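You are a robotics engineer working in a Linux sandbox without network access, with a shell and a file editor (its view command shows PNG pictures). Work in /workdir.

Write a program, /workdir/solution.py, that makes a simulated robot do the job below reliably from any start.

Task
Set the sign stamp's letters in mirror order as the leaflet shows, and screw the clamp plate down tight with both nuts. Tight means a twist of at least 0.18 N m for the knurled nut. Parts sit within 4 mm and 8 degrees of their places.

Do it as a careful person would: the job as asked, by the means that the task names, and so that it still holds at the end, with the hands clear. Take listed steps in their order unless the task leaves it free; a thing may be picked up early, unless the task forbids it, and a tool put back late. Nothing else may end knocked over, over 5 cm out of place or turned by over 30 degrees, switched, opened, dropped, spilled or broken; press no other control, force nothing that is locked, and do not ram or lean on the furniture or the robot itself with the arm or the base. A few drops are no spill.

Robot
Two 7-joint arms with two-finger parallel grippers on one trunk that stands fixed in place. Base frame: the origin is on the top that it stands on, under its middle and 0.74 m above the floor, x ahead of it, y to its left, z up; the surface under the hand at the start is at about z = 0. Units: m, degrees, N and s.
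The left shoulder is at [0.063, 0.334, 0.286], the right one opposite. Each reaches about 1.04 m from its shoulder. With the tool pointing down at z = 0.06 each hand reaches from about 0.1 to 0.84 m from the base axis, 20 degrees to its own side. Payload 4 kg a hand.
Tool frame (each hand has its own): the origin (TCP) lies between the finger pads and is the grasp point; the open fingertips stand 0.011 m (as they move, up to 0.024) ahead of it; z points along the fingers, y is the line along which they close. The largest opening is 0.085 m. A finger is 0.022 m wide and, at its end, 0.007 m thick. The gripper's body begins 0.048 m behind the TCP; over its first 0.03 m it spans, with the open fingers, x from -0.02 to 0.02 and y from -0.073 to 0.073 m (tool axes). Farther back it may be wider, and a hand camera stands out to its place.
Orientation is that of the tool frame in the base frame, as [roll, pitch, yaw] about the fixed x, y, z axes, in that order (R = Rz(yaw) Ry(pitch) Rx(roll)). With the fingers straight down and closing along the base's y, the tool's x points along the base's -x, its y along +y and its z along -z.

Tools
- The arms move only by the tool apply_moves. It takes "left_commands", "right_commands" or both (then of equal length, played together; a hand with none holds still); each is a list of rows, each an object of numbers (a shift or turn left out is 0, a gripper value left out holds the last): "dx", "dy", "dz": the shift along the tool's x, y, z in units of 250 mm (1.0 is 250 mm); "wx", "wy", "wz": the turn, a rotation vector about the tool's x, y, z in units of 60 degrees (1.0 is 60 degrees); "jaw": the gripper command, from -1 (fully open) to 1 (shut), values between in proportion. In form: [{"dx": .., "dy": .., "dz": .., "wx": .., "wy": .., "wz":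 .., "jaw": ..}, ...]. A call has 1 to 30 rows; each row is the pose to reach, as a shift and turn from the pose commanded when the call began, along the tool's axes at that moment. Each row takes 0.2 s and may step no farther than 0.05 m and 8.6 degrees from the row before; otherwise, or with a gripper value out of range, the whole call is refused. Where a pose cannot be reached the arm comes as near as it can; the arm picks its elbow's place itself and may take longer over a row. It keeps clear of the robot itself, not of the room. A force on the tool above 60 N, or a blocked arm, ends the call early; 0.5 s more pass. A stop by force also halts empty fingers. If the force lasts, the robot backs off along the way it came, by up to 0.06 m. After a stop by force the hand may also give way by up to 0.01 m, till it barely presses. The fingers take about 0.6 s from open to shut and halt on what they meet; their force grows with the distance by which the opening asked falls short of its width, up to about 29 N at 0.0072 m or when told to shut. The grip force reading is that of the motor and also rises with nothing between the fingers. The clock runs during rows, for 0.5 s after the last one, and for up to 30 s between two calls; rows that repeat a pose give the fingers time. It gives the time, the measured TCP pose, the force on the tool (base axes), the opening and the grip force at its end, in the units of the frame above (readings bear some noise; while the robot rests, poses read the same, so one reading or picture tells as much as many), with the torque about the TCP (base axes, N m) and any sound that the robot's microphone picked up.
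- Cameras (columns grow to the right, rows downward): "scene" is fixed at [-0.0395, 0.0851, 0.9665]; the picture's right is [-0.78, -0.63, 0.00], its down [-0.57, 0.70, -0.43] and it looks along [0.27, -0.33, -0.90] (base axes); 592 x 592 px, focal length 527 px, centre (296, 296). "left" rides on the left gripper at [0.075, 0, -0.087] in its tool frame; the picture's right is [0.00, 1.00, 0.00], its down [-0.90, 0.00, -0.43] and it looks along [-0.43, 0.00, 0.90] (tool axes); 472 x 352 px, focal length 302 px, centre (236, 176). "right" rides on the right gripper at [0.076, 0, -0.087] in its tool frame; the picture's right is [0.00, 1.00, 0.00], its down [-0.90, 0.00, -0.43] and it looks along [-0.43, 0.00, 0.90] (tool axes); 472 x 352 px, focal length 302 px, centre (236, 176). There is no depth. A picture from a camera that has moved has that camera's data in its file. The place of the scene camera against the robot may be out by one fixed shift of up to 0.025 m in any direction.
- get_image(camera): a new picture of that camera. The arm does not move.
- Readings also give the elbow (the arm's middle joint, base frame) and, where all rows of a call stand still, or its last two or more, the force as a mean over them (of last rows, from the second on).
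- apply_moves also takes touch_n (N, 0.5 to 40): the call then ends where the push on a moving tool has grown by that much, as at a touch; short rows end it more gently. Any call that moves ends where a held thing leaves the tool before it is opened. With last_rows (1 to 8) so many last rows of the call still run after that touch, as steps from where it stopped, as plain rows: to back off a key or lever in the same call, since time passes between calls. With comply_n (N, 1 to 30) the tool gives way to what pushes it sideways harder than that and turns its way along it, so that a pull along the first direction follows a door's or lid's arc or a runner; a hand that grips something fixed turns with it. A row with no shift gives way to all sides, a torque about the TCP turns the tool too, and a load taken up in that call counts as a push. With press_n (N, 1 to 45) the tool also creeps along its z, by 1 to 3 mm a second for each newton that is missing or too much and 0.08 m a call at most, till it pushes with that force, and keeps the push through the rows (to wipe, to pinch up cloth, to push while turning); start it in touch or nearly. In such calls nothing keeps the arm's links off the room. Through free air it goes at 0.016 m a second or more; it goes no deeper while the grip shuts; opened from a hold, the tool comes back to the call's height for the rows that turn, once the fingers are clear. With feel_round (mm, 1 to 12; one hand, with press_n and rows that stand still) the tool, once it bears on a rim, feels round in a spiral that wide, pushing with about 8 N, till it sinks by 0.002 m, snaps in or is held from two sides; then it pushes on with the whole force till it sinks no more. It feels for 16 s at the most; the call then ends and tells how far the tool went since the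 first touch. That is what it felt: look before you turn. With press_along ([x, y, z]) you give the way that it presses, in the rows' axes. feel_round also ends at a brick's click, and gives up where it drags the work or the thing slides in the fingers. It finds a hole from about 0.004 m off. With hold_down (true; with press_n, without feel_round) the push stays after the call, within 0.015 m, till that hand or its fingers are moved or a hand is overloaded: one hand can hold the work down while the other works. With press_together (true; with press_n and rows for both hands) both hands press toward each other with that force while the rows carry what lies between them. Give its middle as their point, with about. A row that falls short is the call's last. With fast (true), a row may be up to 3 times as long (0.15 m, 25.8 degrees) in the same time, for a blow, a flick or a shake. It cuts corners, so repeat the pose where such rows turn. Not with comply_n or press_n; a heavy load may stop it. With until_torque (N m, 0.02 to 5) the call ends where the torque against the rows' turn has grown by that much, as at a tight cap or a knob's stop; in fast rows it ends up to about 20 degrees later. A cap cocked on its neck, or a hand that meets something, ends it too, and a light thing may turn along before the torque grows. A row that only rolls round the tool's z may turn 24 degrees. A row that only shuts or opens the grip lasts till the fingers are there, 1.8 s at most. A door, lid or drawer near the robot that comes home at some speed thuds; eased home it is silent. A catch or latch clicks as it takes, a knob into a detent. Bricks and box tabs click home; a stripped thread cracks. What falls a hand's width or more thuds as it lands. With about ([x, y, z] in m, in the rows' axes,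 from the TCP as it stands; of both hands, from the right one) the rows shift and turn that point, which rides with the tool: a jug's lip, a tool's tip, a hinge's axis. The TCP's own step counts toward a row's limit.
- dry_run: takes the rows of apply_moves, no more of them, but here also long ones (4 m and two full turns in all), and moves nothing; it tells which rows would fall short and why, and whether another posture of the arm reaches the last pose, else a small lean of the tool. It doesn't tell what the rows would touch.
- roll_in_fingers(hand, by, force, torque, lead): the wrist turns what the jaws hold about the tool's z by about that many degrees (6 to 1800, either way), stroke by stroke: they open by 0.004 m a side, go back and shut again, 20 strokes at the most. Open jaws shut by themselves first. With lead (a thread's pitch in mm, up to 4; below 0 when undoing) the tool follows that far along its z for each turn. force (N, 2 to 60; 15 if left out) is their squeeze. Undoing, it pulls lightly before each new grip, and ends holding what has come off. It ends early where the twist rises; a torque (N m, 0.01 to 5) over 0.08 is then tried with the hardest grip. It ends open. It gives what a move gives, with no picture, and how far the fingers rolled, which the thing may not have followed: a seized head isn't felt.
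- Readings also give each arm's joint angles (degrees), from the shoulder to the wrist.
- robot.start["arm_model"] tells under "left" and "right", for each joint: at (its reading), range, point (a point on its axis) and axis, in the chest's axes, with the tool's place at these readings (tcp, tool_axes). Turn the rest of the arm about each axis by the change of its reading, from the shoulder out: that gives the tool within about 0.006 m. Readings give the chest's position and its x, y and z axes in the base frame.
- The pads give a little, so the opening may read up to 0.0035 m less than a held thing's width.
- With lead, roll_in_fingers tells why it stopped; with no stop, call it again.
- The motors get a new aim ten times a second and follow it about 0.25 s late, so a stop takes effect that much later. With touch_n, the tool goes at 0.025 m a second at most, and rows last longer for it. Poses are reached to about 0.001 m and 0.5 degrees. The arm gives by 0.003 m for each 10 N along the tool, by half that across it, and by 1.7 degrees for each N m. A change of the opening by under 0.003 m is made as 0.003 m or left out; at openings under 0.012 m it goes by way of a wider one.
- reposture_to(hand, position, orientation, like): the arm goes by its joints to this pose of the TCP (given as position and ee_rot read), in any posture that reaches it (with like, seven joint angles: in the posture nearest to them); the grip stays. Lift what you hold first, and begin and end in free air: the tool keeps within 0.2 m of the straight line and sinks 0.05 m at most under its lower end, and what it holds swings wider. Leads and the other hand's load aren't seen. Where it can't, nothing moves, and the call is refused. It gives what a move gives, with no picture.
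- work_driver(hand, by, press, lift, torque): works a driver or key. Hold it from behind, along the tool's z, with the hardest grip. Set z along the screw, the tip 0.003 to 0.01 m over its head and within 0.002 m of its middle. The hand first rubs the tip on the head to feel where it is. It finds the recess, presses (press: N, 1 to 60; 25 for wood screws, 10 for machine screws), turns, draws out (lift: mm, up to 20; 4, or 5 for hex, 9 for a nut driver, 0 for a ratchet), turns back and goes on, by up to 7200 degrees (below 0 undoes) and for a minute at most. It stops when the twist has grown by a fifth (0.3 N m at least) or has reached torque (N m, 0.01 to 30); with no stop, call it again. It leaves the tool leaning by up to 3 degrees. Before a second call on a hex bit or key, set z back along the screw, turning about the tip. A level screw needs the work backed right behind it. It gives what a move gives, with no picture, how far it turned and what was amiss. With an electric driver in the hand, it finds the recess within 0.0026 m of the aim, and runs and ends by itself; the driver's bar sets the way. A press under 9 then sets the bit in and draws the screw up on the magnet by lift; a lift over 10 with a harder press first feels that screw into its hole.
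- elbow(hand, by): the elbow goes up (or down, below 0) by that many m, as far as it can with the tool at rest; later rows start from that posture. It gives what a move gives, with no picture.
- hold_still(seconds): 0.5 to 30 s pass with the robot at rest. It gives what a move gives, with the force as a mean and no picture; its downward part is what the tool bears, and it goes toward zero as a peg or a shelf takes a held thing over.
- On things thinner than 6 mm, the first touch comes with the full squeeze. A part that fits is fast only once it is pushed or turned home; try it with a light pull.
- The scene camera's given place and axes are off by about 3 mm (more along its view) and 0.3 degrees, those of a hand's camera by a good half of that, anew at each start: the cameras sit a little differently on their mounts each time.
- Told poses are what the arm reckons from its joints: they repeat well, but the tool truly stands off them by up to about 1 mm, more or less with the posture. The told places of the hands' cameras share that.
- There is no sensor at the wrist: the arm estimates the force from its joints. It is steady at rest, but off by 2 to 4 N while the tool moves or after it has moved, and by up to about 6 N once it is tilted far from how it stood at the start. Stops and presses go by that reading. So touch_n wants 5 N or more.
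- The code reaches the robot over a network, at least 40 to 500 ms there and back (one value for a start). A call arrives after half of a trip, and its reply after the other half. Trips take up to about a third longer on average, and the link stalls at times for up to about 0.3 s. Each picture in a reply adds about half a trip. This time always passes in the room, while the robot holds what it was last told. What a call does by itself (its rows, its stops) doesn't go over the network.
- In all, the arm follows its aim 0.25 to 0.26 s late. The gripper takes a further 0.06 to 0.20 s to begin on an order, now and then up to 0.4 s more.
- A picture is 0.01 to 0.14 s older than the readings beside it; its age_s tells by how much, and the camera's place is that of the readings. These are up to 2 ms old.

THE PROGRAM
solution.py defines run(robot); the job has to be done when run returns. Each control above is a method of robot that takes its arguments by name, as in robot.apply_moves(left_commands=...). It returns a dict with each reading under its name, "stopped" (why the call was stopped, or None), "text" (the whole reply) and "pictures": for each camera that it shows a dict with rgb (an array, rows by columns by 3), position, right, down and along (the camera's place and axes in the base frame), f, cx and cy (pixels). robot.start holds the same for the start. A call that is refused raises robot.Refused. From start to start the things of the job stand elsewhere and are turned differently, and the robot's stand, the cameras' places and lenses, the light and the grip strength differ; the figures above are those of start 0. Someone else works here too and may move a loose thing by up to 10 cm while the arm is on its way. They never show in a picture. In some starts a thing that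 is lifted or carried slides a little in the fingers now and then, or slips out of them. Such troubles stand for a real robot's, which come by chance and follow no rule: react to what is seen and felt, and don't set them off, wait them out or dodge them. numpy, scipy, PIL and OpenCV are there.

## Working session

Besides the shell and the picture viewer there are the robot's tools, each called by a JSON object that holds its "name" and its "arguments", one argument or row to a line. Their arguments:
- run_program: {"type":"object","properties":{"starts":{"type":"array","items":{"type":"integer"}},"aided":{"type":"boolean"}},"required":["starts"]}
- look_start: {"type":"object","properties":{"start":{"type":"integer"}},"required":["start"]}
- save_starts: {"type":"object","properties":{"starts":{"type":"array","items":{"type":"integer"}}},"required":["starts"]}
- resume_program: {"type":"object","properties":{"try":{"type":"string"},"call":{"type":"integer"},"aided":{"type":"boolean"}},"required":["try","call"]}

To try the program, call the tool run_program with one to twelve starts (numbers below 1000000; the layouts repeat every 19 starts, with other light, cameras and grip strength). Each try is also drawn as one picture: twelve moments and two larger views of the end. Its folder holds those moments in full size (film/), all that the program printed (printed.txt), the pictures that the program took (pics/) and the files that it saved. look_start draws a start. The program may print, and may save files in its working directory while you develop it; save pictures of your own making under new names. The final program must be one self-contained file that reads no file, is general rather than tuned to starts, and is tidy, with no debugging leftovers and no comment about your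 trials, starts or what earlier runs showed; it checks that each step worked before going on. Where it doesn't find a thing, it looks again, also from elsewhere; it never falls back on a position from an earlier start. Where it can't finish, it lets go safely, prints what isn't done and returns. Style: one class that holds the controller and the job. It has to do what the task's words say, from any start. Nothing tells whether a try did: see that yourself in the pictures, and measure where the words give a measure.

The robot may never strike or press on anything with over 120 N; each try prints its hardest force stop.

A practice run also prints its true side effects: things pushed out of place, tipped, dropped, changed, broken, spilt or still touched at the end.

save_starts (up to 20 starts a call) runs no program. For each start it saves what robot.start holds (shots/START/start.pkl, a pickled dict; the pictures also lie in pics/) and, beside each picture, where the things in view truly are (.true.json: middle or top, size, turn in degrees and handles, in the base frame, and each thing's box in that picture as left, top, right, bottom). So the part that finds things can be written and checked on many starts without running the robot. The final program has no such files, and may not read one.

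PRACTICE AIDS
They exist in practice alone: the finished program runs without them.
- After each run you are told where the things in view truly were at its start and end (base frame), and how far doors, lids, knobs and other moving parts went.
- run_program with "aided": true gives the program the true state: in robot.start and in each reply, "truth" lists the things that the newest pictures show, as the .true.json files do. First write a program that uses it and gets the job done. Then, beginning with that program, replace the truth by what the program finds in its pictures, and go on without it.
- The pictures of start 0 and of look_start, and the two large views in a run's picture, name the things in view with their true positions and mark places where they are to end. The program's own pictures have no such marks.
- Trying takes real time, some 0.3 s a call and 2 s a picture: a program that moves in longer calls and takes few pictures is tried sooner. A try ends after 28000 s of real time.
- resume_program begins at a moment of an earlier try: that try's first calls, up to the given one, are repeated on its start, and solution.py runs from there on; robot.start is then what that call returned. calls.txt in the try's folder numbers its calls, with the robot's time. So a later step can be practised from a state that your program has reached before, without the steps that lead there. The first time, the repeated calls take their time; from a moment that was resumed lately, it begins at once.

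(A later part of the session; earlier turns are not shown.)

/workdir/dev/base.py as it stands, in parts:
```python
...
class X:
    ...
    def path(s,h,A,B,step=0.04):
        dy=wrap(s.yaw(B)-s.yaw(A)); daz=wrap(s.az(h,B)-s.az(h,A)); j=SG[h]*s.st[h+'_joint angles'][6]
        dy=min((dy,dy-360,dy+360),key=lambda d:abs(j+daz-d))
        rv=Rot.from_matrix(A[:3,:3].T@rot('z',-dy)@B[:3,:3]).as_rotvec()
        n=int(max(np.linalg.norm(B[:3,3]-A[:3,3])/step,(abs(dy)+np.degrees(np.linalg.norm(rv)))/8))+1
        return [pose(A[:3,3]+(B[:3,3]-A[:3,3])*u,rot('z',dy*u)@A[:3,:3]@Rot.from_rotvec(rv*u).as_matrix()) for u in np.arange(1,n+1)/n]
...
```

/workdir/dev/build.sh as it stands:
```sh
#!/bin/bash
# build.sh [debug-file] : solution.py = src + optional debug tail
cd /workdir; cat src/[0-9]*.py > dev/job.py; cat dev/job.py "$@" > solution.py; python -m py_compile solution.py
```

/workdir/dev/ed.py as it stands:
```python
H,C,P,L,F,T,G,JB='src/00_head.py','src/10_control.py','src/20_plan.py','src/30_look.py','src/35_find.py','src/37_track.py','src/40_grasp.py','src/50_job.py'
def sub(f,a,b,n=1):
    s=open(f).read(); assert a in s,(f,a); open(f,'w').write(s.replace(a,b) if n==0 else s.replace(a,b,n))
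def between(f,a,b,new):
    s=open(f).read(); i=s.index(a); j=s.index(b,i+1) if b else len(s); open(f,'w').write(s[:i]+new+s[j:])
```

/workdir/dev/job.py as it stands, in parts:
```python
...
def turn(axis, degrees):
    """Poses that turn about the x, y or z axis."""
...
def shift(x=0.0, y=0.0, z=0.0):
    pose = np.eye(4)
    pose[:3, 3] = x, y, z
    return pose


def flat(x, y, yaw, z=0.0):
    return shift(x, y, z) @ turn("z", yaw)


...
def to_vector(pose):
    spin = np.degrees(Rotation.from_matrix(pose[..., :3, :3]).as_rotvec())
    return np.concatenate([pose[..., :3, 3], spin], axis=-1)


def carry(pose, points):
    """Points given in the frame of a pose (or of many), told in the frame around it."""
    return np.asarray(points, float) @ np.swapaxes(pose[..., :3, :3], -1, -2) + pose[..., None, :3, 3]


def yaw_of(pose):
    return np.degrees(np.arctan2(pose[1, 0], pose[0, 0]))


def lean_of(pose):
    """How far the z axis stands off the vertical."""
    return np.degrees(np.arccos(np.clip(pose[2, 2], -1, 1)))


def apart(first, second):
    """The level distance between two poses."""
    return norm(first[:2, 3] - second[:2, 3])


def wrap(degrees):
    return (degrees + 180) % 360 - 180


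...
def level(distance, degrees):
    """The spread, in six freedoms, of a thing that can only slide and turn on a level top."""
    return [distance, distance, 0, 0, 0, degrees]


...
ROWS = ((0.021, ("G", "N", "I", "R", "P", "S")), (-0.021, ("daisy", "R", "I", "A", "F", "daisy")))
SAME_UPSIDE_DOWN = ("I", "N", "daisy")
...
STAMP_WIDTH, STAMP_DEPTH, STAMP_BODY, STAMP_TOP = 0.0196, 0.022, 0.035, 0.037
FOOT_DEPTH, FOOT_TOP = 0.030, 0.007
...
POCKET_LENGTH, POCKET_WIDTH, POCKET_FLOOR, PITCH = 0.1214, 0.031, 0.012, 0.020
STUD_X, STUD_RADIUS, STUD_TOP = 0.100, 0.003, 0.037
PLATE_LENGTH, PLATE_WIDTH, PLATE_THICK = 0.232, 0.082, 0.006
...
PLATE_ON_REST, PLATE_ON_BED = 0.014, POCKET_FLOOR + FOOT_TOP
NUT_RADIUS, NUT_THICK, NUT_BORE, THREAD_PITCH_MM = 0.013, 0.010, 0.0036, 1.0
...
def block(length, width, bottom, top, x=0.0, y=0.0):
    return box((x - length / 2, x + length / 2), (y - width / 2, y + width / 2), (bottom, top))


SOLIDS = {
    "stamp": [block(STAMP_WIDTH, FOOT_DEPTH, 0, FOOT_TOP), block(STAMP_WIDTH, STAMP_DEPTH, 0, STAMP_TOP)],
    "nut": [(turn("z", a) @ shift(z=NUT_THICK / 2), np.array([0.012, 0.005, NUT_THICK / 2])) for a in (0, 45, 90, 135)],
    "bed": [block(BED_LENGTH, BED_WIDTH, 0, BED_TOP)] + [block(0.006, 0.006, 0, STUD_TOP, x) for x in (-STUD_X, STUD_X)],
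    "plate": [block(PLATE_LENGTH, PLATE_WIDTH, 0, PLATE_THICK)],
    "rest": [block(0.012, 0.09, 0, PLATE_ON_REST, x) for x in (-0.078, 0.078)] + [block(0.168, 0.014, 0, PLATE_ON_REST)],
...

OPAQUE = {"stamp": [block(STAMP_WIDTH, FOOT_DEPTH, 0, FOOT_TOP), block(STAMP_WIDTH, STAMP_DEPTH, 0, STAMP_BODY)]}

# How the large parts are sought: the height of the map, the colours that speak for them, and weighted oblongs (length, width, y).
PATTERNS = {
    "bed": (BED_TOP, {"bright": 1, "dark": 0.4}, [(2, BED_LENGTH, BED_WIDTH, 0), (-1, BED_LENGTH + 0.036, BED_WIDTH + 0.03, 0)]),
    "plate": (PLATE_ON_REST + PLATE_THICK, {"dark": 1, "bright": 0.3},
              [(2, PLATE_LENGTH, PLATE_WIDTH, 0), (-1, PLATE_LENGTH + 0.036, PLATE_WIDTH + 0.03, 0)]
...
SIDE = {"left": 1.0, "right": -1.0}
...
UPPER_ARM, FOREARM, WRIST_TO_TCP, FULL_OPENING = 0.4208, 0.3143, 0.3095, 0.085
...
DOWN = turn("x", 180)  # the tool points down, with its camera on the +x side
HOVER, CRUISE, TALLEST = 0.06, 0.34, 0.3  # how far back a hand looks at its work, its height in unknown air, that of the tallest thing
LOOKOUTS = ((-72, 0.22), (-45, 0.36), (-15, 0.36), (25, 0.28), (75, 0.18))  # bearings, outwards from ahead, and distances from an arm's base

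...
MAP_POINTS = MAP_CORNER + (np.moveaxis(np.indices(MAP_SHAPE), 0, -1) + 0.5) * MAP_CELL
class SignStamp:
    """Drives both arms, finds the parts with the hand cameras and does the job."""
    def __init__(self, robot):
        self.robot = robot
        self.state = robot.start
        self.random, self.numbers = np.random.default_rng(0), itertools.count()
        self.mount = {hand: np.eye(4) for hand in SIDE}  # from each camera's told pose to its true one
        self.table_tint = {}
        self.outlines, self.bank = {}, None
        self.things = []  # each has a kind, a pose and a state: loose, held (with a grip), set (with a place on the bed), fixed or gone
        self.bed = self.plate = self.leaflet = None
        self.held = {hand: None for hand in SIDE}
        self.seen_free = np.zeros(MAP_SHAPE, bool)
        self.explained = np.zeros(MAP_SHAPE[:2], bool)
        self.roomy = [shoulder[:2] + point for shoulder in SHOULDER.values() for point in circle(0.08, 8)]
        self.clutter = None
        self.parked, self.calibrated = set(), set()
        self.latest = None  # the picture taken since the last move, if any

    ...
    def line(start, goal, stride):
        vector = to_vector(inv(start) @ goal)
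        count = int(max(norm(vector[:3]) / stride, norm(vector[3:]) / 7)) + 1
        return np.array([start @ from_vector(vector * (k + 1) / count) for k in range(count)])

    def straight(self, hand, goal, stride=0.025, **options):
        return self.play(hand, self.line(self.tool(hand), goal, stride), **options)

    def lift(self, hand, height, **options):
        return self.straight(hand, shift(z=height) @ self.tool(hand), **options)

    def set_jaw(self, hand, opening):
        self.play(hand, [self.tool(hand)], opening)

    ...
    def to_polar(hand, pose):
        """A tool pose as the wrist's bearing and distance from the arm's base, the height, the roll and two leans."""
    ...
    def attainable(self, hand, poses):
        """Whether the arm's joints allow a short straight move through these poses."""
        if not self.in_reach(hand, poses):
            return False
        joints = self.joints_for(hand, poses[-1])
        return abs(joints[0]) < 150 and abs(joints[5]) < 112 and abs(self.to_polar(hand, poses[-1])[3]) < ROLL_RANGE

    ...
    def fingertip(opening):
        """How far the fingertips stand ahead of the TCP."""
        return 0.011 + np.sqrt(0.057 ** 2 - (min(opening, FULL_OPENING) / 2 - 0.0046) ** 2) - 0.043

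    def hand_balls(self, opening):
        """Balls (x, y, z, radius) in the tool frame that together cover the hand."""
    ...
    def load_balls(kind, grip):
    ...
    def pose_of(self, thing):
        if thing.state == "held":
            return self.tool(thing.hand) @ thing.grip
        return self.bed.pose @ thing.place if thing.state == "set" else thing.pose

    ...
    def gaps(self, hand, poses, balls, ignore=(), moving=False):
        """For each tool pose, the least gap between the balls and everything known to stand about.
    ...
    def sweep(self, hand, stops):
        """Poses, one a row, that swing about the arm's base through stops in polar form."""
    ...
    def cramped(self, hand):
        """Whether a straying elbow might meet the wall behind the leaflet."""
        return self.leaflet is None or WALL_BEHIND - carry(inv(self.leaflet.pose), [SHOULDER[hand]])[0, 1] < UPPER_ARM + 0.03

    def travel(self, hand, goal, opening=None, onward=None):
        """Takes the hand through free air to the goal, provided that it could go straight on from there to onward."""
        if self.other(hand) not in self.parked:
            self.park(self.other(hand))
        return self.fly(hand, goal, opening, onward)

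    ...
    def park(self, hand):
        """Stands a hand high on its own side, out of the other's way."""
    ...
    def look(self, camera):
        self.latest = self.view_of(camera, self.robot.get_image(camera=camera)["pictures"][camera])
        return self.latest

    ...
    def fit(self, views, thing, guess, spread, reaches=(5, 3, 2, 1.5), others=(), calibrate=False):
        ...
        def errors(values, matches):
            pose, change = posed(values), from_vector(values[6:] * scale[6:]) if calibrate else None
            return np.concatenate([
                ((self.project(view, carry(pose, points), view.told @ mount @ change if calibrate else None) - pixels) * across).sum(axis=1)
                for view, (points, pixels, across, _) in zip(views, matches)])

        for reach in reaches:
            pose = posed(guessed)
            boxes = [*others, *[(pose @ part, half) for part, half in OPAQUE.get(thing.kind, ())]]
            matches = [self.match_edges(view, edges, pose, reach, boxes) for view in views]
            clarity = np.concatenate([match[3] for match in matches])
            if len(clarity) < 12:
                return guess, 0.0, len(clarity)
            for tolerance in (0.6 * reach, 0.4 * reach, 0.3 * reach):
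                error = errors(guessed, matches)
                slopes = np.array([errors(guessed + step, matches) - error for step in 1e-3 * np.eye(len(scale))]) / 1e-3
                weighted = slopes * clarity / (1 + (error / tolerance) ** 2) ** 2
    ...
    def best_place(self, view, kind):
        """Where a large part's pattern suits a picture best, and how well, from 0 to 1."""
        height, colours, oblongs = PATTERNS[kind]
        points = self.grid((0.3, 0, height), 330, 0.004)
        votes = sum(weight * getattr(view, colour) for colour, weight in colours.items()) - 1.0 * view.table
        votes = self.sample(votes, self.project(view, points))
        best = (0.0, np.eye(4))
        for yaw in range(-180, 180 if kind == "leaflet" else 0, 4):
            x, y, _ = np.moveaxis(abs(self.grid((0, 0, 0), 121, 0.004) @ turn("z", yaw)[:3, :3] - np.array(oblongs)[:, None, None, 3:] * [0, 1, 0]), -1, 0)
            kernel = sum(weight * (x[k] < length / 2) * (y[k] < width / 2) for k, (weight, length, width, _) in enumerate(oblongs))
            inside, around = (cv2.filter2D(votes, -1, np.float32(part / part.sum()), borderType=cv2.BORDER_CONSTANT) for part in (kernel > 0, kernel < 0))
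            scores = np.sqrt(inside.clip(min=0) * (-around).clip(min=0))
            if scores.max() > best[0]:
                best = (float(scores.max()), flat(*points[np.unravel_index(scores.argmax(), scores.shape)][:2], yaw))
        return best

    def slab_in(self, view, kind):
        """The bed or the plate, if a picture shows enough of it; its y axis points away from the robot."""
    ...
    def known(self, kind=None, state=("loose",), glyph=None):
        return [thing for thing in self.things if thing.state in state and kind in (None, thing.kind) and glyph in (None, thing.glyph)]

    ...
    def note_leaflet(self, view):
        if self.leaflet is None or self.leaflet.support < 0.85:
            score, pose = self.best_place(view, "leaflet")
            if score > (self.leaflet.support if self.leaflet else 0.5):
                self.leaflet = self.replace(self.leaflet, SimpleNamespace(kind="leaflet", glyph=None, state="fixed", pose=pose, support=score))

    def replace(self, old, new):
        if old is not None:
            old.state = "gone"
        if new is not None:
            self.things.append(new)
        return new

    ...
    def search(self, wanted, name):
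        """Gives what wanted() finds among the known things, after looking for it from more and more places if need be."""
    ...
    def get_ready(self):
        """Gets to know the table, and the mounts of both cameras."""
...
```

```bash
cd /workdir && python - <<'EOF'
import sys; sys.path.insert(0,'dev')
from ed import *
sub(F,"            if scores.max() > best[0]:","            if kind == \"leaflet\":\n                scores *= points @ turn(\"z\", yaw)[:3, 1] > 0.25  # it faces the robot\n            if scores.max() > best[0]:")
sub(T,"if self.leaflet is None or self.leaflet.support < 0.85:","if self.leaflet is None or (self.leaflet.support < 0.85 and not self.calibrated):")
sub(H,"HOVER, CRUISE, TALLEST = 0.06, 0.34, 0.3  # how far back a hand looks at its work, its height in unknown air, that of the tallest thing\n",
"""CRUISE, TALLEST = 0.34, 0.3  # the TCP's height in unknown air, and that of the tallest thing on the table
HOVER = {"stamp": 0.06, "nut": 0.07, "plate": 0.1}  # how far back a hand stands to look at a thing before taking it
TOUCH = 6.0  # the push, in N, that counts as a touch
""")
EOF
cat > src/40_grasp.py <<'EOF'

    # ---------------------------------------------------------------- taking things and putting them down

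    @staticmethod
    def grip(height, spin, tilt=0.0, aside=0.0):
        """A thing's pose in the tool frame when the middle of the pads lies at this height on it."""
        return inv(shift(aside, 0, height) @ turn("z", spin) @ turn("y", tilt) @ DOWN @ shift(z=-0.012))

    def grips(self, thing, fitting):
        """The grips on a thing: those that suit its place on the bed, or else all that will serve to move it."""
        if thing.kind == "plate":
            return [self.grip(0.0, spin) for spin in (0, 180)]
        if thing.kind == "nut":
            tilts = (0,) if fitting else (0, 20, -20, 35, -35, 50, -50)
            return [self.grip(0.0145 + 0.00004 * abs(tilt), spin, tilt) for spin in range(0, 360, 30) for tilt in tilts]
        if fitting:
            return [self.grip(0.029, spin, aside=0.002) for spin in (0, 180)]
        return [self.grip(0.029, spin, tilt) for spin in (0, 90, 180, 270) for tilt in (0, 20, -20, 35, -35, 50, -50)]

    @staticmethod
    def width(kind, grip):
        """How wide a thing is between the pads."""
        if kind == "stamp":
            return STAMP_DEPTH if abs(grip[1, 1]) > 0.7 else STAMP_WIDTH
        return PLATE_WIDTH if kind == "plate" else 2 * NUT_RADIUS - 0.001

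    def room(self, hand, pose, back, balls, ignore):
        """The least gap on a straight move between a tool pose and another; negative if the arm cannot make it."""
        poses = self.line(back, pose, 0.012)
        return self.gaps(hand, poses, balls, ignore).min() if self.attainable(hand, np.array([back, *poses])) else -1.0

    def ways(self, thing, place=None):
        """The ways of taking a thing, each with its cost; with a place on the bed, only those that get it there."""
        flips = (0, 180) if place is not None and thing.glyph in SAME_UPSIDE_DOWN else (0,)
        on_bed = [self.bed, *self.known(state=("set",))]
        for hand, flip, grip in itertools.product(sorted(self.calibrated), flips, self.grips(thing, place is not None)):
            grasp = thing.pose @ turn("z", flip) @ inv(grip)
            hover, opening = grasp @ shift(z=-HOVER[thing.kind]), min(self.width(thing.kind, grip) + 0.014, FULL_OPENING)
            if any(hand == barred[0] and self.alike(hover, barred[1]) for barred in self.barred):
                continue
            balls = self.hand_balls(opening)
            gap = self.room(hand, grasp, hover, balls, [thing, *self.known("rest", ("fixed",))] if thing.kind == "plate" else [thing])
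            if place is not None and thing.kind != "nut" and gap > 0:
                goal = self.bed.pose @ place @ inv(grip)
                gap = min(gap, self.room(hand, goal, shift(z=0.07) @ goal, balls, [thing, *on_bed]))
            if gap > (0.002 if place is not None and thing.kind != "plate" else 0.0):
                step = to_vector(inv(self.tool(hand)) @ hover)
                cost = norm(step[:3]) + norm(step[3:]) / 600 + 0.3 * (hand in self.parked) + 0.1 * self.cramped(hand)
                cost += lean_of(grasp @ DOWN) / 100 + 0.3 * (grasp[2, 0] < -0.1) + 100 * max(0.008 - gap, 0)
                cost += 2 * (thing.kind == "nut" and self.cramped(hand)) - 9 * self.in_view(hand, thing, hover)
                yield SimpleNamespace(thing=thing, hand=hand, grip=grip, flip=flip, grasp=grasp, hover=hover, opening=opening, cost=cost)

    @staticmethod
    def alike(first, second):
        step = to_vector(inv(first) @ second)
        return norm(step[:3]) < 0.012 and norm(step[3:]) < 16

    def in_view(self, hand, thing, hover):
        """Whether the hand stands at this hover and has just seen the thing from there."""
        return self.latest is not None and thing.seen_in == self.latest.number and self.alike(self.tool(hand), hover)

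    def holds(self, hand):
        """Whether the hand still has its load; a lost one is struck off, to be sought again."""
        load = self.held[hand]
        if load is not None and abs(self.opening(hand) - self.width(load.kind, load.grip)) > 0.006:
            load.state, self.held[hand] = "gone", None
            if load is self.plate:
                self.plate = None
        return self.held[hand] is not None

    def take(self, way):
        """Goes down from the hover, shuts the fingers on the thing and comes back with it."""
        hand, thing = way.hand, way.thing
        self.straight(hand, way.grasp @ shift(z=-0.04), opening=way.opening)
        self.straight(hand, way.grasp, stride=0.004, touch_n=TOUCH + 2)
        if norm(self.tool(hand)[:3, 3] - way.grasp[:3, 3]) < 0.003:
            thing.grip = inv(self.tool(hand)) @ thing.pose @ turn("z", way.flip)
            thing.grip[1, :3], thing.grip[1, 3] = way.grip[1, :3], 0.0
            thing.grip[:3, :3] = way.grip[:3, :3]
            self.set_jaw(hand, 0.0)
            thing.state, thing.hand, self.held[hand] = "held", hand, thing
            if not self.holds(hand):
                self.set_jaw(hand, way.opening)
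        self.straight(hand, way.grasp @ shift(z=-0.012), stride=0.006)
        self.straight(hand, way.hover, stride=0.015)
        return self.holds(hand)

    def fetch(self, kind, glyph, place):
        """Gets a thing into a hand, in a grip that suits its place on the bed, by way of a clear spot if need be. Gives the hand."""
        self.barred = []
        for _ in range(24):
            things = self.search(lambda: self.known(kind, glyph=glyph), f"the {glyph + ' ' if glyph else ''}{kind}")
            ways = [way for thing in things for way in self.ways(thing, place)]
            direct = bool(ways)
            way = min(ways or (way for thing in things for way in self.ways(thing)), key=lambda way: way.cost, default=None)
            if way is None:
                for thing in things:
                    self.forget(thing)
                self.barred = []
            elif not self.in_view(way.hand, way.thing, way.hover):
                if not self.travel(way.hand, way.hover, way.opening, way.grasp) or self.observe(way.hand).number != way.thing.seen_in:
                    self.barred.append((way.hand, way.hover))
            elif self.take(way):
                if direct:
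                    return way.hand
                self.put_aside(way.hand, place)
        raise RuntimeError(f"the {glyph + ' ' if glyph else ''}{kind} cannot be taken")

    def forget(self, thing):
        thing.state = "gone"
        if thing is self.plate:
            self.plate = None

    def measure_grip(self, view, hand):
        """Finds from a picture how the load really sits in the fingers, where it may have slid or swung."""
        load, tool = self.held[hand], self.tool(hand)
        closing = abs(load.grip[1, :3])
        spread, pads = np.r_[0.002 - 0.0015 * closing, 0.5 + 2 * closing], shift(z=0.012)
        pose, support, _ = self.fit([view], load, tool @ load.grip, spread, (6, 4, 2.5, 1.5))
        if support < 0.7:
            for x, z, swing in itertools.product((0, -0.005, 0.005), (0, 0.005, 0.01), (0, -10, 10, -22, 22)):
                guess = tool @ pads @ shift(x, 0, z) @ turn("y", swing) @ inv(pads) @ load.grip
                pose, support = max((pose, support), self.fit([view], load, guess, 1.5 * spread, (8, 5, 3, 2, 1.5))[:2], key=lambda fit: fit[1])
        if support > 0.45:
            load.grip = inv(tool) @ pose
        return support > 0.45

    def lower(self, hand, pose, beyond=0.001):
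        """Lowers the load to a pose till it touches; gives how far above the pose it stayed."""
        load = self.held[hand]
        goal = pose @ inv(load.grip)
        self.straight(hand, shift(z=-beyond) @ goal, stride=0.003, touch_n=TOUCH)
        return self.tool(hand)[2, 3] - goal[2, 3]

    def let_go(self, hand, play=0.007):
        """Opens the fingers a little and backs away along them."""
        load = self.held[hand]
        load.pose, load.state, self.held[hand] = self.pose_of(load), "loose", None
        self.set_jaw(hand, min(self.width(load.kind, load.grip) + play, FULL_OPENING))
        start = self.tool(hand)
        self.straight(hand, start @ shift(z=-0.03), stride=0.008)
        self.straight(hand, start @ shift(z=-HOVER[load.kind]))

    def clear_spots(self, hand, place):
        """Poses for the load on the bare table, nearest first, from which it could be taken on to its place."""
        load, here = self.held[hand], self.tool(hand)
        balls = np.vstack([self.hand_balls(self.width(load.kind, load.grip) + 0.014), self.load_balls(load.kind, load.grip)])
        bare = ndimage.binary_erosion(self.seen_free[..., 0], np.ones((7, 7) if load.kind != "plate" else (21, 21)))
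        spots = MAP_POINTS[::2, ::2, 0][bare[::2, ::2]] * [1, 1, 0]
        for spot in spots[np.argsort(norm(spots - here[:3, 3], axis=1) + 0.5 * norm(spots - (self.bed or load).pose[:3, 3], axis=1))]:
            if all(apart(shift(*spot), thing.pose) > 0.07 for thing in self.known()):
                for spin in (0, 45, -45, 90, -90, 180):
                    pose = flat(*spot[:2], yaw_of(self.pose_of(load)) + spin)
                    goal, there = pose @ inv(load.grip), SimpleNamespace(**dict(vars(load), pose=pose, state="loose"))
                    if self.room(hand, goal, goal @ shift(z=-0.06), balls, ()) > 0.01 and (place is None or any(self.ways(there, place))):
                        yield pose
                        break

    def put_aside(self, hand, place=None):
        """Stands the load upright on a clear spot of the table."""
        for pose in itertools.islice(self.clear_spots(hand, place), 6):
            load = self.held[hand]
            goal = pose @ inv(load.grip)
            arrived = self.travel(hand, shift(z=0.06) @ goal, onward=goal)
            if not self.holds(hand):
                return
            if arrived:
                self.measure_grip(self.observe(hand), hand)
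                if all(apart(pose, thing.pose) > 0.06 for thing in self.known()):
                    self.straight(hand, shift(z=0.025) @ pose @ inv(load.grip))
                    self.lower(hand, pose, 0.003)
                    if self.holds(hand):
                        self.let_go(hand, 0.012)
                        self.observe(hand)
                    return
        raise RuntimeError(f"there is no clear spot for the {self.held[hand].kind}")
EOF
cat > src/50_job.py <<'EOF'

    # ---------------------------------------------------------------- the job

    def measure_bed(self, view):
        """Finds the bed in a picture, where it stood or elsewhere."""
        others = [solid for thing in self.known(state=("held", "set")) for solid in self.opaque(thing)]
        pose, support, _ = self.fit([view], self.bed, self.bed.pose, level(0.002, 1), (5, 3, 2, 1.5), others)
        if support < 0.55:
            found = self.slab_in(view, "bed")
            if found is None:
                return False
            pose = min((found.pose, found.pose @ turn("z", 180)), key=lambda pose: abs(wrap(yaw_of(pose) - yaw_of(self.bed.pose))))
        self.bed.pose = pose
        return True

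    def bring(self, hand, place, height, aside=0.0):
        """Carries the load to just above its place on the bed, and measures both from there."""
        load = self.held[hand]
        for _ in range(4):
            goal = self.bed.pose @ place @ inv(load.grip)
            hover = self.bed.pose @ shift(0, aside, height) @ place @ inv(load.grip)
            if not self.travel(hand, hover, onward=goal) or not self.holds(hand):
                if not self.holds(hand):
                    return False
                continue
            view = self.look(hand)
            if not self.measure_grip(view, hand):
                return False
            if not self.measure_bed(view):
                self.lift(hand, 0.12)
                if not self.measure_bed(self.look(hand)):
                    return False
            elif self.alike(self.bed.pose @ place @ inv(load.grip), goal):
                return True
        return False

    def feel_in(self, hand, width):
        """Feels round with the load, which bears on a rim, till it sinks."""
        self.play(hand, [self.tool(hand)] * 2, press_n=8.0, feel_round=width)

    def seat_stamp(self, hand, y, index):
        """Lowers the held stamp into its row beside the last one, slides it up to that, and lets go."""
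        stamp, packed = self.held[hand], shift((index + 0.5) * STAMP_WIDTH - POCKET_LENGTH / 2, y, POCKET_FLOOR)
        for gap in (0.0018, 0.0028, 0.001):
            place = shift(gap) @ packed
            if not self.bring(hand, place, 0.052):
                return False
            self.straight(hand, shift(z=0.042) @ self.bed.pose @ place @ inv(stamp.grip), stride=0.005)
            above = self.lower(hand, self.bed.pose @ place)
            if 0.0025 < above < 0.009 and self.holds(hand):
                self.feel_in(hand, 2)
                above = (inv(self.bed.pose @ place) @ self.pose_of(stamp))[2, 3]
            if not self.holds(hand):
                return False
            if above < 0.0025:
                now = inv(self.bed.pose) @ self.pose_of(stamp)
                slide = self.bed.pose[:3, 0] * (packed[0, 3] - now[0, 3]) * (index < 5) + [0, 0, max(0.0004 - above, 0)]
                self.straight(hand, shift(*slide) @ self.tool(hand), stride=0.001, touch_n=TOUCH)
                self.let_go(hand)
                return self.check_set(hand, stamp, packed if index < 5 else place)
            self.straight(hand, shift(z=0.052 - above) @ self.tool(hand), stride=0.01)
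        return False

    def check_set(self, hand, thing, place):
        """Looks whether a thing that was let go sits in its place, and notes it as set there if so."""
        thing.state, thing.place = "set", place
        view = self.look(hand)
        self.measure_bed(view)
        others = [solid for other in self.known(state=("set",)) if other is not thing for solid in self.opaque(other)]
        pose, support, _ = self.fit([view], thing, self.pose_of(thing), [0.002, 0.001, 0.0005, 0.5, 0.5, 2], (6, 4, 2, 1.5), others)
        off = to_vector(inv(self.pose_of(thing)) @ pose)
        self.trace("check", thing.kind, thing.glyph, support, off * [1e3, 1e3, 1e3, 1, 1, 1])
        return True

    def opaque(self, thing):
        return [(self.pose_of(thing) @ pose, half) for pose, half in OPAQUE[thing.kind]]

    def set_stamp(self, glyph, y, index):
        place = shift((index - 2.5) * PITCH, y, POCKET_FLOOR)
        for _ in range(5):
            hand = self.fetch("stamp", glyph, place)
            if self.seat_stamp(hand, y, index):
                return
            if self.holds(hand):
                self.put_aside(hand, place)
        raise RuntimeError(f"the {glyph} stamp does not go in")

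    def seat_plate(self, hand):
        """Lowers the held plate over the stamps and the studs, and lets go."""
        plate, place = self.held[hand], shift(z=PLATE_ON_BED)
        for _ in range(3):
            side = np.sign(carry(inv(self.bed.pose), [self.tool(hand)[:3, 3]])[0, 1] + 1e-9)
            if not self.bring(hand, place, 0.075, 0.07 * side):
                return False
            self.straight(hand, shift(z=0.065) @ self.bed.pose @ place @ inv(plate.grip))
            self.straight(hand, shift(z=0.036) @ self.bed.pose @ place @ inv(plate.grip), stride=0.008)
            above = self.lower(hand, self.bed.pose @ place)
            for _ in range(2):
                if above > 0.0025 and self.holds(hand):
                    self.feel_in(hand, 2)
                    above = (inv(self.bed.pose @ place) @ self.pose_of(plate))[2, 3]
            if not self.holds(hand):
                return False
            if above < 0.0025:
                self.let_go(hand)
                return self.check_set(hand, plate, place)
            self.straight(hand, shift(z=0.075 - above) @ self.tool(hand), stride=0.01)
        return False

    def set_plate(self):
        place = shift(z=PLATE_ON_BED)
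        for _ in range(4):
            plate = self.search(lambda: self.plate, "the clamp plate")
            if abs(wrap(yaw_of(plate.pose) - yaw_of(self.bed.pose))) > 90:
                plate.pose = plate.pose @ turn("z", 180)
            hand = self.fetch("plate", None, place)
            if self.seat_plate(hand):
                return
            if self.holds(hand):
                self.put_aside(hand, place)
        raise RuntimeError("the clamp plate does not go on")

    def nut_place(self, hand, x):
        """The held nut's place on a stud, turned so that the wrist has room to roll both ways."""
        nut, options = self.held[hand], []
        for yaw in range(0, 360, 15):
            place = flat(x, 0, yaw, PLATE_ON_BED + PLATE_THICK)
            options.append((abs(self.to_polar(hand, self.bed.pose @ place @ inv(nut.grip))[3] - 60), yaw, place))
        return min(options)[2]

    def screw_nut(self, hand, x):
        """Sets the held nut on a stud and turns it down till it is tight."""
        nut, place = self.held[hand], self.nut_place(hand, x)
        if not self.bring(hand, place, 0.045):
            return False
        self.straight(hand, shift(z=0.018) @ self.bed.pose @ place @ inv(nut.grip), stride=0.008)
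        above = self.lower(hand, self.bed.pose @ place, -0.006)
        self.trace("nut touch", above)
        self.play(hand, [self.tool(hand) @ turn("z", 20 * k) for k in range(1, 7)], press_n=4.0)
        self.trace("nut started", (inv(self.bed.pose @ place) @ self.pose_of(nut))[2, 3])
        nut.state, nut.place, self.held[hand] = "set", place, None
        self.set_jaw(hand, 2 * NUT_RADIUS + 0.009)
        station = self.tool(hand) @ turn("z", -120)
        station[2, 3] = place[2, 3] + 0.0055 + self.fingertip(2 * NUT_RADIUS)
        for _ in range(6):
            self.play(hand, self.sweep(hand, [self.to_polar(hand, self.tool(hand)), self.to_polar(hand, station)]))
            self.state = self.robot.roll_in_fingers(hand=hand, by=1440, lead=THREAD_PITCH_MM, torque=0.28, force=15)
            self.trace("rolled", self.state["stopped"], self.state.get("fingers rolled"), self.tool(hand)[:3, 3])
            if self.state["stopped"]:
                break
        self.lift(hand, HOVER["nut"], stride=0.015)
        return self.check_set(hand, nut, place)

    def set_nut(self, x):
        place = shift(x, 0, PLATE_ON_BED + PLATE_THICK)
        for _ in range(4):
            hand = self.fetch("nut", None, place)
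            if self.screw_nut(hand, x):
                return
            if self.holds(hand):
                self.put_aside(hand, place)
        raise RuntimeError("a nut does not go on")

    def do_job(self):
        self.get_ready()
        for y, glyphs in ROWS:
            for index, glyph in enumerate(glyphs):
                self.set_stamp(glyph, y, index)
        self.set_plate()
        for x in (-STUD_X, STUD_X):
            self.set_nut(x)
        for hand in SIDE:
            if hand not in self.parked:
                self.park(hand)

    def trace(self, *words):
        pass


def run(robot):
    SignStamp(robot).do_job()
EOF
python - <<'EOF'
import sys; sys.path.insert(0,'dev')
from ed import *
between(H,'OPAQUE = {','\n\n','''OPAQUE = {
    "stamp": [block(STAMP_WIDTH, FOOT_DEPTH, 0, FOOT_TOP), block(STAMP_WIDTH, STAMP_DEPTH, 0, STAMP_BODY)],
    "nut": [(pose, half - 0.0005) for pose, half in SOLIDS["nut"]],
    "plate": [block(PLATE_LENGTH, width, 0, PLATE_THICK, 0, y) for width, y in ((0.008, -0.037), (0.018, 0), (0.008, 0.037))]
    + [block(0.053, PLATE_WIDTH, 0, PLATE_THICK, x) for x in (-0.0895, 0.0895)],
}''')
sub(L,'OPAQUE.get(thing.kind, ())','OPAQUE["stamp"] if thing.kind == "stamp"]]#')
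s=open(L).read(); s=s.replace('''boxes = [*others, *[(pose @ part, half) for part, half in OPAQUE["stamp"] if thing.kind == "stamp"]]#]]''','''boxes = [*others, *[(pose @ part, half) for part, half in OPAQUE["stamp"] if thing.kind == "stamp"]]'''); open(L,'w').write(s)
sub(C,"        self.latest = None  #","        self.barred = []  # hovers that turned out to be of no use\n        self.latest = None  #")
sub(G,"return [self.grip(0.0, spin) for spin in (0, 180)]","return [self.grip(0.0, spin) for spin in (0, 180)]")
EOF
grep -n 'boxes = ' src/30_look.py
cat > dev/dbg.py <<'EOF'


import pickle, time, traceback
np.set_printoptions(precision=2, suppress=True, linewidth=250)
def fmt(w):
    if isinstance(w,np.ndarray): return str(w.round(4 if abs(w).max()<1 else 2).tolist()) if w.shape!=(4,4) else 'P(%.4f %.4f %.4f y%.1f l%.1f)'%(*w[:3,3],yaw_of(w),min(lean_of(w),180-lean_of(w)))
    if isinstance(w,(float,np.floating)): return '%.4g'%w
    if isinstance(w,SimpleNamespace): return 'view%d'%w.number if hasattr(w,'told') else 'way(%s %s %s)'%(w.hand,fmt(w.thing),fmt(w.grasp)) if hasattr(w,'hover') else '%s:%s:%s'%(w.kind,w.glyph,w.state)
    if isinstance(w,(list,tuple)): return '['+' '.join(map(fmt,w[:6]))+']'
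    return '' if callable(w) else str(w)
class Dev(SignStamp):
    def __init__(s,robot):
        s.log=open('log.txt','w'); s.depth=0; s.pics=[]; super().__init__(robot)
    def trace(s,*w):
        s.log.write('%6.1f %s%s\n'%(s.state['t'],' '*s.depth,' '.join(map(fmt,w)))); s.log.flush()
    def view_of(s,cam,p):
        v=super().view_of(cam,p)
        q=dict(p); q['rgb']=cv2.imencode('.png',p['rgb'])[1]
        s.pics.append(dict(q,hand=cam,number=v.number,state={k:x for k,x in s.state.items() if k not in('pictures','truth','text','arm_model')},mount=dict(s.mount),tint=dict(s.table_tint),things=[dict(vars(t)) for t in s.things if t.state!='gone']))
        return v
    def play(s,h,poses,opening=None,**o):
        r=super().play(h,poses,opening,**o)
        if r or o: 
            e=to_vector(inv(poses[-1])@s.tool(h))*[1e3,1e3,1e3,1,1,1]
            s.trace('play',h,len(poses),o,'err',e.round(1),'F',np.array(s.state[h+'_force']),'w',s.opening(h),r or '',{k:v for k,v in s.state.items() if not k.startswith(('left','right','chest')) and k not in('t','text','pictures','stopped','truth')} or '')
        return r
    def measure_grip(s,view,h):
        g=s.held[h].grip; r=super().measure_grip(view,h); l=s.held[h]
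        s.trace('grip',view,r,(to_vector(inv(g)@l.grip)*[1e3,1e3,1e3,1,1,1]).round(1),'sup',s.last); return r
    def measure_bed(s,view):
        g=s.bed.pose; r=super().measure_bed(view)
        s.trace('bed',view,r,(to_vector(inv(g)@s.bed.pose)*[1e3,1e3,1e3,1,1,1]).round(1)[[0,1,5]],'sup',s.last); return r
    def fit(s,*a,**k):
        r=super().fit(*a,**k); s.last=r[1:]; return r
    def observe(s,h):
        v=super().observe(h); s.trace('observe',h,v,''.join(sorted((t.glyph or t.kind.lower())[0] for t in s.known()))); return v
    def calibrate(s,h):
        super().calibrate(h); s.trace('mount',h,(to_vector(s.mount[h])*[1e3,1e3,1e3,1,1,1]).round(2),s.last,s.bed and s.bed.pose)
    def raise_elbow(s,h,a):
        t=s.state['t']; j=s.state[h+'_joint angles']; T=s.tool(h); super().raise_elbow(h,a)
        if s.state['t']>t: s.trace('elbow',h,'dt',s.state['t']-t,j[2],'->',s.state[h+'_joint angles'][2],'moved',norm(s.tool(h)[:3,3]-T[:3,3]),s.state['stopped'] or '')
    def can_follow(s,h,p):
        r=super().can_follow(h,p)
        if not r: s.trace('DRY FAIL',h,s.to_polar(h,s.tool(h)),s.to_polar(h,p[-1]))
        return r
    def fly(s,h,goal,*a,**k):
        r=super().fly(h,goal,*a,**k)
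        if not r: s.trace('FLY FAIL',h,goal)
        return r
def wrapped(name):
    def f(s,*a,**k):
        s.trace(name,*a); s.depth+=1
        try: r=getattr(SignStamp,name)(s,*a,**k)
        finally: s.depth-=1
        if r is False: s.trace('FAILED',name)
        return r
    return f
for n in 'set_stamp set_plate set_nut take put_aside park survey reposture feel_in forget'.split()+[n for n in('seat_stamp','seat_plate','screw_nut','rescue','finish') if hasattr(SignStamp,n)]: setattr(Dev,n,wrapped(n))
def run(robot):
    s=Dev(robot); c=time.process_time()
    try: s.do_job(); print('end t',s.state['t'],'cpu %.0f'%(time.process_time()-c))
    except Exception: s.trace(traceback.format_exc()); print(traceback.format_exc()[-600:])
    finally: pickle.dump(s.pics,open('views.pkl','wb'))
EOF
bash dev/build.sh dev/dbg.py && python -m pyflakes dev/job.py 2>/dev/null | head
```

```text
183:            boxes = [*others, *[(pose @ part, half) for part, half in OPAQUE["stamp"] if thing.kind == "stamp"]]
```

{"name": "run_program", "arguments": {
  "starts": [0,2]
}}

```text
start 0: the program ran to its end; ended at 814 s after 382 calls; force stops 0; side effects: none; picture: runs/015_start0/film.png
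truly, at the start (base frame, m): type bed middle [0.31, -0.12, 0.018], turned -92.0 degrees; letter s stamp middle [0.131, -0.184, 0.019], turned -87.0 degrees; letter p stamp middle [0.189, 0.017, 0.019], turned -130.0 degrees; letter r stamp middle [0.357, -0.298, 0.019], turned 45.0 degrees; letter i stamp middle [0.325, 0.147, 0.019], turned -6.0 degrees; letter n stamp middle [0.115, -0.261, 0.019], turned -82.0 degrees; letter g stamp middle [0.19, -0.361, 0.019], turned 41.0 degrees; daisy stamp middle [0.11, 0.16, 0.019], turned 100.0 degrees; letter f stamp middle [0.424, 0.064, 0.019], turned 73.0 degrees; letter a stamp middle [0.295, 0.099, 0.019], turned -92.0 degrees; letter i stamp middle [0.358, 0.1, 0.019], turned -65.0 degrees; letter r stamp middle [0.339, -0.358, 0.019], turned -96.0 degrees; daisy stamp middle [0.157, -0.422, 0.019], turned -29.0 degrees; clamp plate middle [0.428, -0.125, 0.017], turned -93.0 degrees; knurled nut middle [0.24, 0.175, 0.005], turned 59.0 degrees; knurled nut middle [0.193, -0.089, 0.005], turned 153.0 degrees
truly, at the end (base frame, m): type bed middle [0.307, -0.101, 0.018], turned -94.0 degrees; letter s stamp middle [0.324, -0.152, 0.03], turned -94.0 degrees; letter p stamp middle [0.326, -0.132, 0.03], turned -94.0 degrees; letter r stamp middle [0.327, -0.112, 0.03], turned -94.0 degrees; letter i stamp middle [0.287, -0.089, 0.03], turned 86.0 degrees; letter n stamp middle [0.33, -0.072, 0.029], turned 86.0 degrees; letter g stamp middle [0.332, -0.053, 0.029], turned -94.0 degrees; daisy stamp middle [0.29, -0.05, 0.029], turned 86.0 degrees; letter f stamp middle [0.284, -0.129, 0.03], turned -94.0 degrees; letter a stamp middle [0.286, -0.109, 0.03], turned -94.0 degrees; letter i stamp middle [0.329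, -0.092, 0.03], turned -94.0 degrees; letter r stamp middle [0.288, -0.069, 0.029], turned -94.0 degrees; daisy stamp middle [0.283, -0.15, 0.03], turned -94.0 degrees; clamp plate middle [0.307, -0.102, 0.022], turned -94.0 degrees; knurled nut middle [0.3, -0.201, 0.033], turned 8.0 degrees; knurled nut middle [0.315, -0.002, 0.03], turned -104.0 degrees
end t 814.2 cpu 15

start 2: the program ran to its end; ended at 920 s after 372 calls; force stops 0; side effects: none; picture: runs/015_start2/film.png
truly, at the start (base frame, m): type bed middle [0.298, 0.048, 0.018], turned -89.0 degrees; letter s stamp middle [0.356, -0.243, 0.019], turned 25.0 degrees; letter p stamp middle [0.173, 0.16, 0.019], turned -26.0 degrees; letter r stamp middle [0.121, -0.164, 0.019], turned -121.0 degrees; letter i stamp middle [0.321, 0.266, 0.019], turned -94.0 degrees; letter n stamp middle [0.308, -0.17, 0.019], turned 1.0 degrees; letter g stamp middle [0.107, 0.094, 0.019], turned -10.0 degrees; daisy stamp middle [0.453, 0.34, 0.019], turned -163.0 degrees; letter f stamp middle [0.485, 0.274, 0.019], turned 137.0 degrees; letter a stamp middle [0.411, 0.247, 0.019], turned -85.0 degrees; letter i stamp middle [0.195, 0.227, 0.019], turned 50.0 degrees; letter r stamp middle [0.433, -0.177, 0.019], turned 160.0 degrees; daisy stamp middle [0.185, -0.108, 0.019], turned 22.0 degrees; clamp plate middle [0.418, 0.028, 0.017], turned -92.0 degrees; knurled nut middle [0.3, 0.451, 0.005], turned 6.0 degrees; knurled nut middle [0.2, -0.31, 0.005], turned -98.0 degrees
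truly, at the end (base frame, m): type bed middle [0.296, 0.047, 0.018], turned -90.0 degrees; letter s stamp middle [0.316, -0.002, 0.029], turned -89.0 degrees; letter p stamp middle [0.316, 0.019, 0.029], turned -90.0 degrees; letter r stamp middle [0.274, 0.078, 0.029], turned -90.0 degrees; letter i stamp middle [0.316, 0.058, 0.029], turned -90.0 degrees; letter n stamp middle [0.316, 0.078, 0.029], turned -90.0 degrees; letter g stamp middle [0.316, 0.097, 0.029], turned -90.0 degrees; daisy stamp middle [0.275, -0.003, 0.029], turned -90.0 degrees; letter f stamp middle [0.275, 0.019, 0.029], turned -90.0 degrees; letter a stamp middle [0.275, 0.039, 0.029], turned -90.0 degrees; letter i stamp middle [0.275, 0.058, 0.029], turned 90.0 degrees; letter r stamp middle [0.316, 0.039, 0.029], turned -90.0 degrees; daisy stamp middle [0.274, 0.097, 0.029], turned 90.0 degrees; clamp plate middle [0.296, 0.047, 0.022], turned -90.0 degrees; knurled nut middle [0.295, 0.147, 0.03], turned -92.0 degrees; knurled nut middle [0.296, -0.053, 0.03], turned -37.0 degrees
end t 919.9 cpu 10
```

```bash
cd /workdir && cut -c1-210 runs/015_start0/log.txt | awk 'NR<62' | sed "s/{'touch_n': [0-9.]*}/T/; s/stopped in row/stop/"; echo ...; sed -n '/set_plate/,$p' runs/015_start0/log.txt | cut -c1-250 | sed "s/{'touch_n': [0-9.]*}/T/; s/stopped in row/stop/"
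```

```text
   3.4 survey
   3.4  park right
   9.7  observe left view3 AIIPdn
  13.7  observe left view4 AFIIPdnn
  17.5  observe left view5 AFIIPdnn
  17.5  park left
  27.9  observe right view6 AFIINPSdnn
  31.5  observe right view7 AFIINPSdnnp
  34.9  observe right view8 AFIINPRRSdnnp
  37.5  observe right view9 AFGIINPRRSddnnp
  42.6  elbow right dt 2.1 37.5 -> 23.7 moved 0.0002236 
  42.6  observe right view10 AFGIINPRRSddnnp
  47.9 elbow right dt 1 -24.6 -> -24.6 moved 0.0006557 
  47.9 observe right view11 AFGIINPRRSddnnp
  54.2 elbow right dt 2.4 -52.4 -> -5.6 moved 0.0005831 
  54.2 observe right view12 AFGIINPRRSddnnp
  59.1 elbow right dt 0.9 -28.5 -> -28.5 moved 0.0001414 
  59.1 observe right view13 AFGIINPRRSddnnp
  59.1 mount right [0.68, 3.22, 1.31, 0.08, -0.03, -0.02] [0.9956 528] P(0.3102 -0.1206 0.0000 y-91.8 l0.0)
  59.1 park right
  68.6 elbow left dt 1.4 24.8 -> 10.6 moved 0.0003 
  68.6 observe left view14 AFGIINPRRSddnnp
  74.0 elbow left dt 1.5 -17.3 -> 0 moved 0.0001414 
  74.0 observe left view15 AFGIINPRRSddnnp
  79.1 elbow left dt 1.1 -28.1 -> -21.9 moved 0.0002449 
  79.1 observe left view16 AFGIINPRRSddnnp
  79.1 mount left [-2.04, 0.28, 1.92, -0.13, 0.05, 0.05] [0.9817 612] P(0.3090 -0.1201 0.0000 y-91.8 l0.0)
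  79.1 set_stamp G 0.021 0
  85.7  observe left view17 AFGIINPRRSddnnp
  85.7  take way(left stamp:G:loose P(0.1900 -0.3599 0.0410 y41.1 l0.0))
  89.6   play left 11 T err [-0.2, 0.1, 0.5, 0.3, -0.2, 0.1] F [-1.6, 0.3, -1.0] w 0.036  
  93.3  seat_stamp left 0.021 0
  97.7   grip view18 True [1.6, -0.4, -0.1, 0.1, -1.0, -0.1] sup [0.8655 119]
  97.7   bed view18 True [-0.4, -0.1, -0.0] sup [0.8429 140]
 102.6   play left 15 T err [0.0, -0.0, -0.4, 0.1, -0.0, -0.1] F [-1.2, 0.0, 1.7] w 0.022  
 103.8   play left 3 T err [0.8, -0.1, 0.3, -0.0, 0.1, -0.0] F [-1.1, -0.8, 0.6] w 0.022  
 107.2   bed view19 True [0.0, 0.0, -0.0] sup [0.9286 140]
 107.2   check stamp G 0.9303 [0.2733, 0.2607, -0.1207, 0.2259, 0.4053, -0.7803]
 107.2 set_stamp N 0.021 1
 109.8  observe left view20 AFIINPRRSddnnp
 109.8  take way(left stamp:N:loose P(0.1126 -0.2542 0.0388 y-80.7 l35.0))
 113.5   play left 10 T err [0.3, 0.5, 0.0, -0.1, 0.0, -0.4] F [-1.9, 0.6, -0.7] w 0.036  
 117.2  put_aside left P(-0.0300 0.0210 0.0120 y0.0 l0.0)
 118.7   observe left view21 AFIIPRRSddnnp
 118.7   grip view21 True [-0.5, 0.4, 1.2, -0.2, 0.0, 0.1] sup [0.8763 97]
 122.8   play left 10 T err [2.6, -1.4, -3.4, -0.2, -0.3, 0.3] F [-0.9, 2.1, -0.9] w 0.022 stop 10 (left hand): the force on the tool changed by as much as was asked; the commanded pose
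 126.2   observe left view22 AFIINPRRSddnnp
 128.8  observe left view23 AFIINPRRSddnnp
 128.8  take way(left stamp:N:loose P(0.2067 -0.1912 0.0410 y-80.5 l0.0))
 132.5   play left 10 T err [-0.6, 0.1, -0.2, 0.1, -0.2, -0.0] F [-0.6, 0.1, -0.7] w 0.0368  
 136.1  seat_stamp left 0.021 1
 141.4   grip view24 True [1.0, -0.7, 0.2, 0.1, -0.6, 0.1] sup [0.8634 139]
 141.4   bed view24 True [0.1, -0.3, 0.1] sup [0.774 146]
 146.2   play left 15 T err [-0.7, -0.3, -0.6, -0.1, 0.1, 0.1] F [-1.5, -1.2, 0.6] w 0.022  
 147.4   play left 3 T err [0.4, 0.2, -0.1, 0.0, -0.0, -0.1] F [-1.8, -1.6, -0.6] w 0.022  
 150.9   bed view25 True [0.8, -0.0, -0.0] sup [0.9294 170]
 150.9   check stamp N 0.8698 [-1.53, 0.31, 0.08, 0.17, -0.14, -0.08]
 150.9 set_stamp I 0.021 2
 153.1  observe left view26 AFIIPRRSddnnp
 153.1  take way(left stamp:I:loose P(0.3575 0.0980 0.0410 y114.9 l0.0))
 157.1   play left 10 T err [-0.2, 0.2, -0.3, -0.1, -0.1, 0.2] F [-0.3, -1.8, 0.1] w 0.036  
...
 461.7 set_plate
 463.6  observe left view59 nnp
 463.6  take way(left plate:None:loose P(0.4266 -0.1236 0.0260 y-92.9 l0.0))
 468.5   play left 10 T err [0.8, 0.4, -1.4, 0.1, -0.2, -0.0] F [0.9, -1.2, 1.6] w 0.0853  
 473.5  seat_plate left
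 474.9   grip view60 True [-1.2, -0.6, 0.0, -0.1, -0.1, -0.0] sup [0.9232 272]
 474.9   bed view60 True [0.5, -0.5, 0.1] sup [0.7327 111]
 479.9   play left 13 T err [0.7, 0.6, -25.6, -0.1, -0.2, -0.3] F [-0.1, 0.4, -1.0] w 0.082 stop 7 (left hand): the force on the tool changed by as much as was asked; the commanded pose now lies on the row's line, as far alon
 479.9   feel_in left 2
 487.4    play left 2 {'press_n': 8.0, 'feel_round': 2} err [-2.4, -0.4, 25.3, -0.3, 0.9, 0.2] F [-0.8, -0.4, 1.7] w 0.082 stop 2 (left hand): it sank and bears again, or is held from two sides; the commanded pose is now the measured one {'
 491.0   bed view61 True [-0.2, 0.6, -0.0] sup [1 107]
 491.0   check plate None 0.92 [-1.56, -0.81, -0.26, -0.08, -0.56, 0.15]
 491.0 set_nut -0.1
 492.8  observe left view62 nn
 492.8  take way(left nut:None:loose P(0.1922 -0.0894 0.0265 y-90.0 l0.0))
 496.9   play left 11 T err [-0.3, 0.0, -0.0, -0.0, -0.0, -0.1] F [-1.1, 1.8, -0.5] w 0.0388  
 500.6  screw_nut left -0.1
 504.2   grip view63 True [0.8, 0.3, 0.4, 1.9, 0.1, 0.0] sup [0.8695 63]
 504.2   bed view63 True [-0.4, -0.0, 0.0] sup [0.7731 98]
 507.8   play left 5 T err [0.3, -0.4, -0.4, -0.3, 0.1, -0.0] F [-0.3, 1.2, -0.7] w 0.0239 stop 5 (left hand): the force on the tool changed by as much as was asked; the commanded pose now lies on the row's line, as far along
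 507.8   nut touch 0.006387
 511.5   play left 6 {'press_n': 4.0} err [0.2, 0.2, 0.8, -0.0, 0.2, -0.3] F [0.7, 2.8, 1.3] w 0.0239  
 511.5   nut started 0.00561
 580.8   rolled None 1000 [0.3123, -0.0207, 0.0551]
 583.5   play left 10 {} err [0.1, -0.8, -0.4, 0.1, -0.2, -47.8] F [0.3, 0.1, 0.5] w 0.0392 out of reach 
 654.9   rolled None 880 [0.3127, -0.021, 0.0558]
 656.9   play left 9 {} err [0.7, -0.3, -0.4, 0.1, -0.2, -48.5] F [1.8, -0.4, 1.3] w 0.0384 out of reach 
 687.9   rolled the grip shut on nothing 160 [0.3116, -0.0201, 0.0608]
 689.5   bed view64 True [0.8, 0.5, -0.3] sup [1 77]
 689.5   check nut None 0.8235 [-0.2676, 0.2969, -0.0299, -0.0169, -0.0075, 0.0001]
 689.5 set_nut 0.1
 689.5  park left
 699.6  observe right view65 n
 699.6  take way(right nut:None:loose P(0.2403 0.1745 0.0265 y60.0 l0.0))
 703.7   play right 11 T err [0.3, 0.7, 0.3, 0.2, 0.2, 0.1] F [1.2, 1.6, 2.1] w 0.0396  
 707.5  screw_nut right 0.1
 710.9   grip view66 True [0.3, -0.4, 0.5, 1.1, -0.2, -0.0] sup [0.7971 69]
 710.9   bed view66 True [-1.0, 1.0, 0.0] sup [1 60]
 713.9   play right 4 T err [-0.4, 1.0, -6.5, -0.2, 0.1, 0.0] F [0.2, 0.1, 2.3] w 0.026 stop 4 (right hand): the force on the tool changed by as much as was asked; the commanded pose now lies on the row's line, as far along a
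 713.9   nut touch 0.01253
 717.6   play right 6 {'press_n': 4.0} err [-0.1, 1.0, 6.1, -0.5, -0.0, 0.0] F [-0.9, -1.6, 4.3] w 0.026  
 717.6   nut started 0.006416
 788.1   rolled None 1020 [0.3062, -0.22, 0.0523]
 790.6   play right 8 {} err [-1.8, -0.8, 0.6, -0.1, 0.2, -22.9] F [0.5, 3.2, 1.3] w 0.0372 out of reach 
 806.4   rolled the grip shut on nothing 0 [0.3064, -0.2243, 0.0519]
 807.3   play right 5 {} err [-1.0, -0.1, 37.7, 0.1, -0.1, 0.1] F [-0.7, 2.1, 0.9] w 0 stop 3 (right hand): the held thing left the tool; the commanded pose is now the measured one {'stopped in row 3 (right hand)': 'the held thing left the 
 807.3   bed view67 False [0.0, 0.0, -0.0] sup [0.04191 93]
 807.3   check nut None 0.34 [0.4827, -0.693, -0.0695, 0.038, 0.0122, -0.0]
 807.3 park right
 811.3  elbow right dt 4 106.1 -> 39.9 moved 0.0002236 
```

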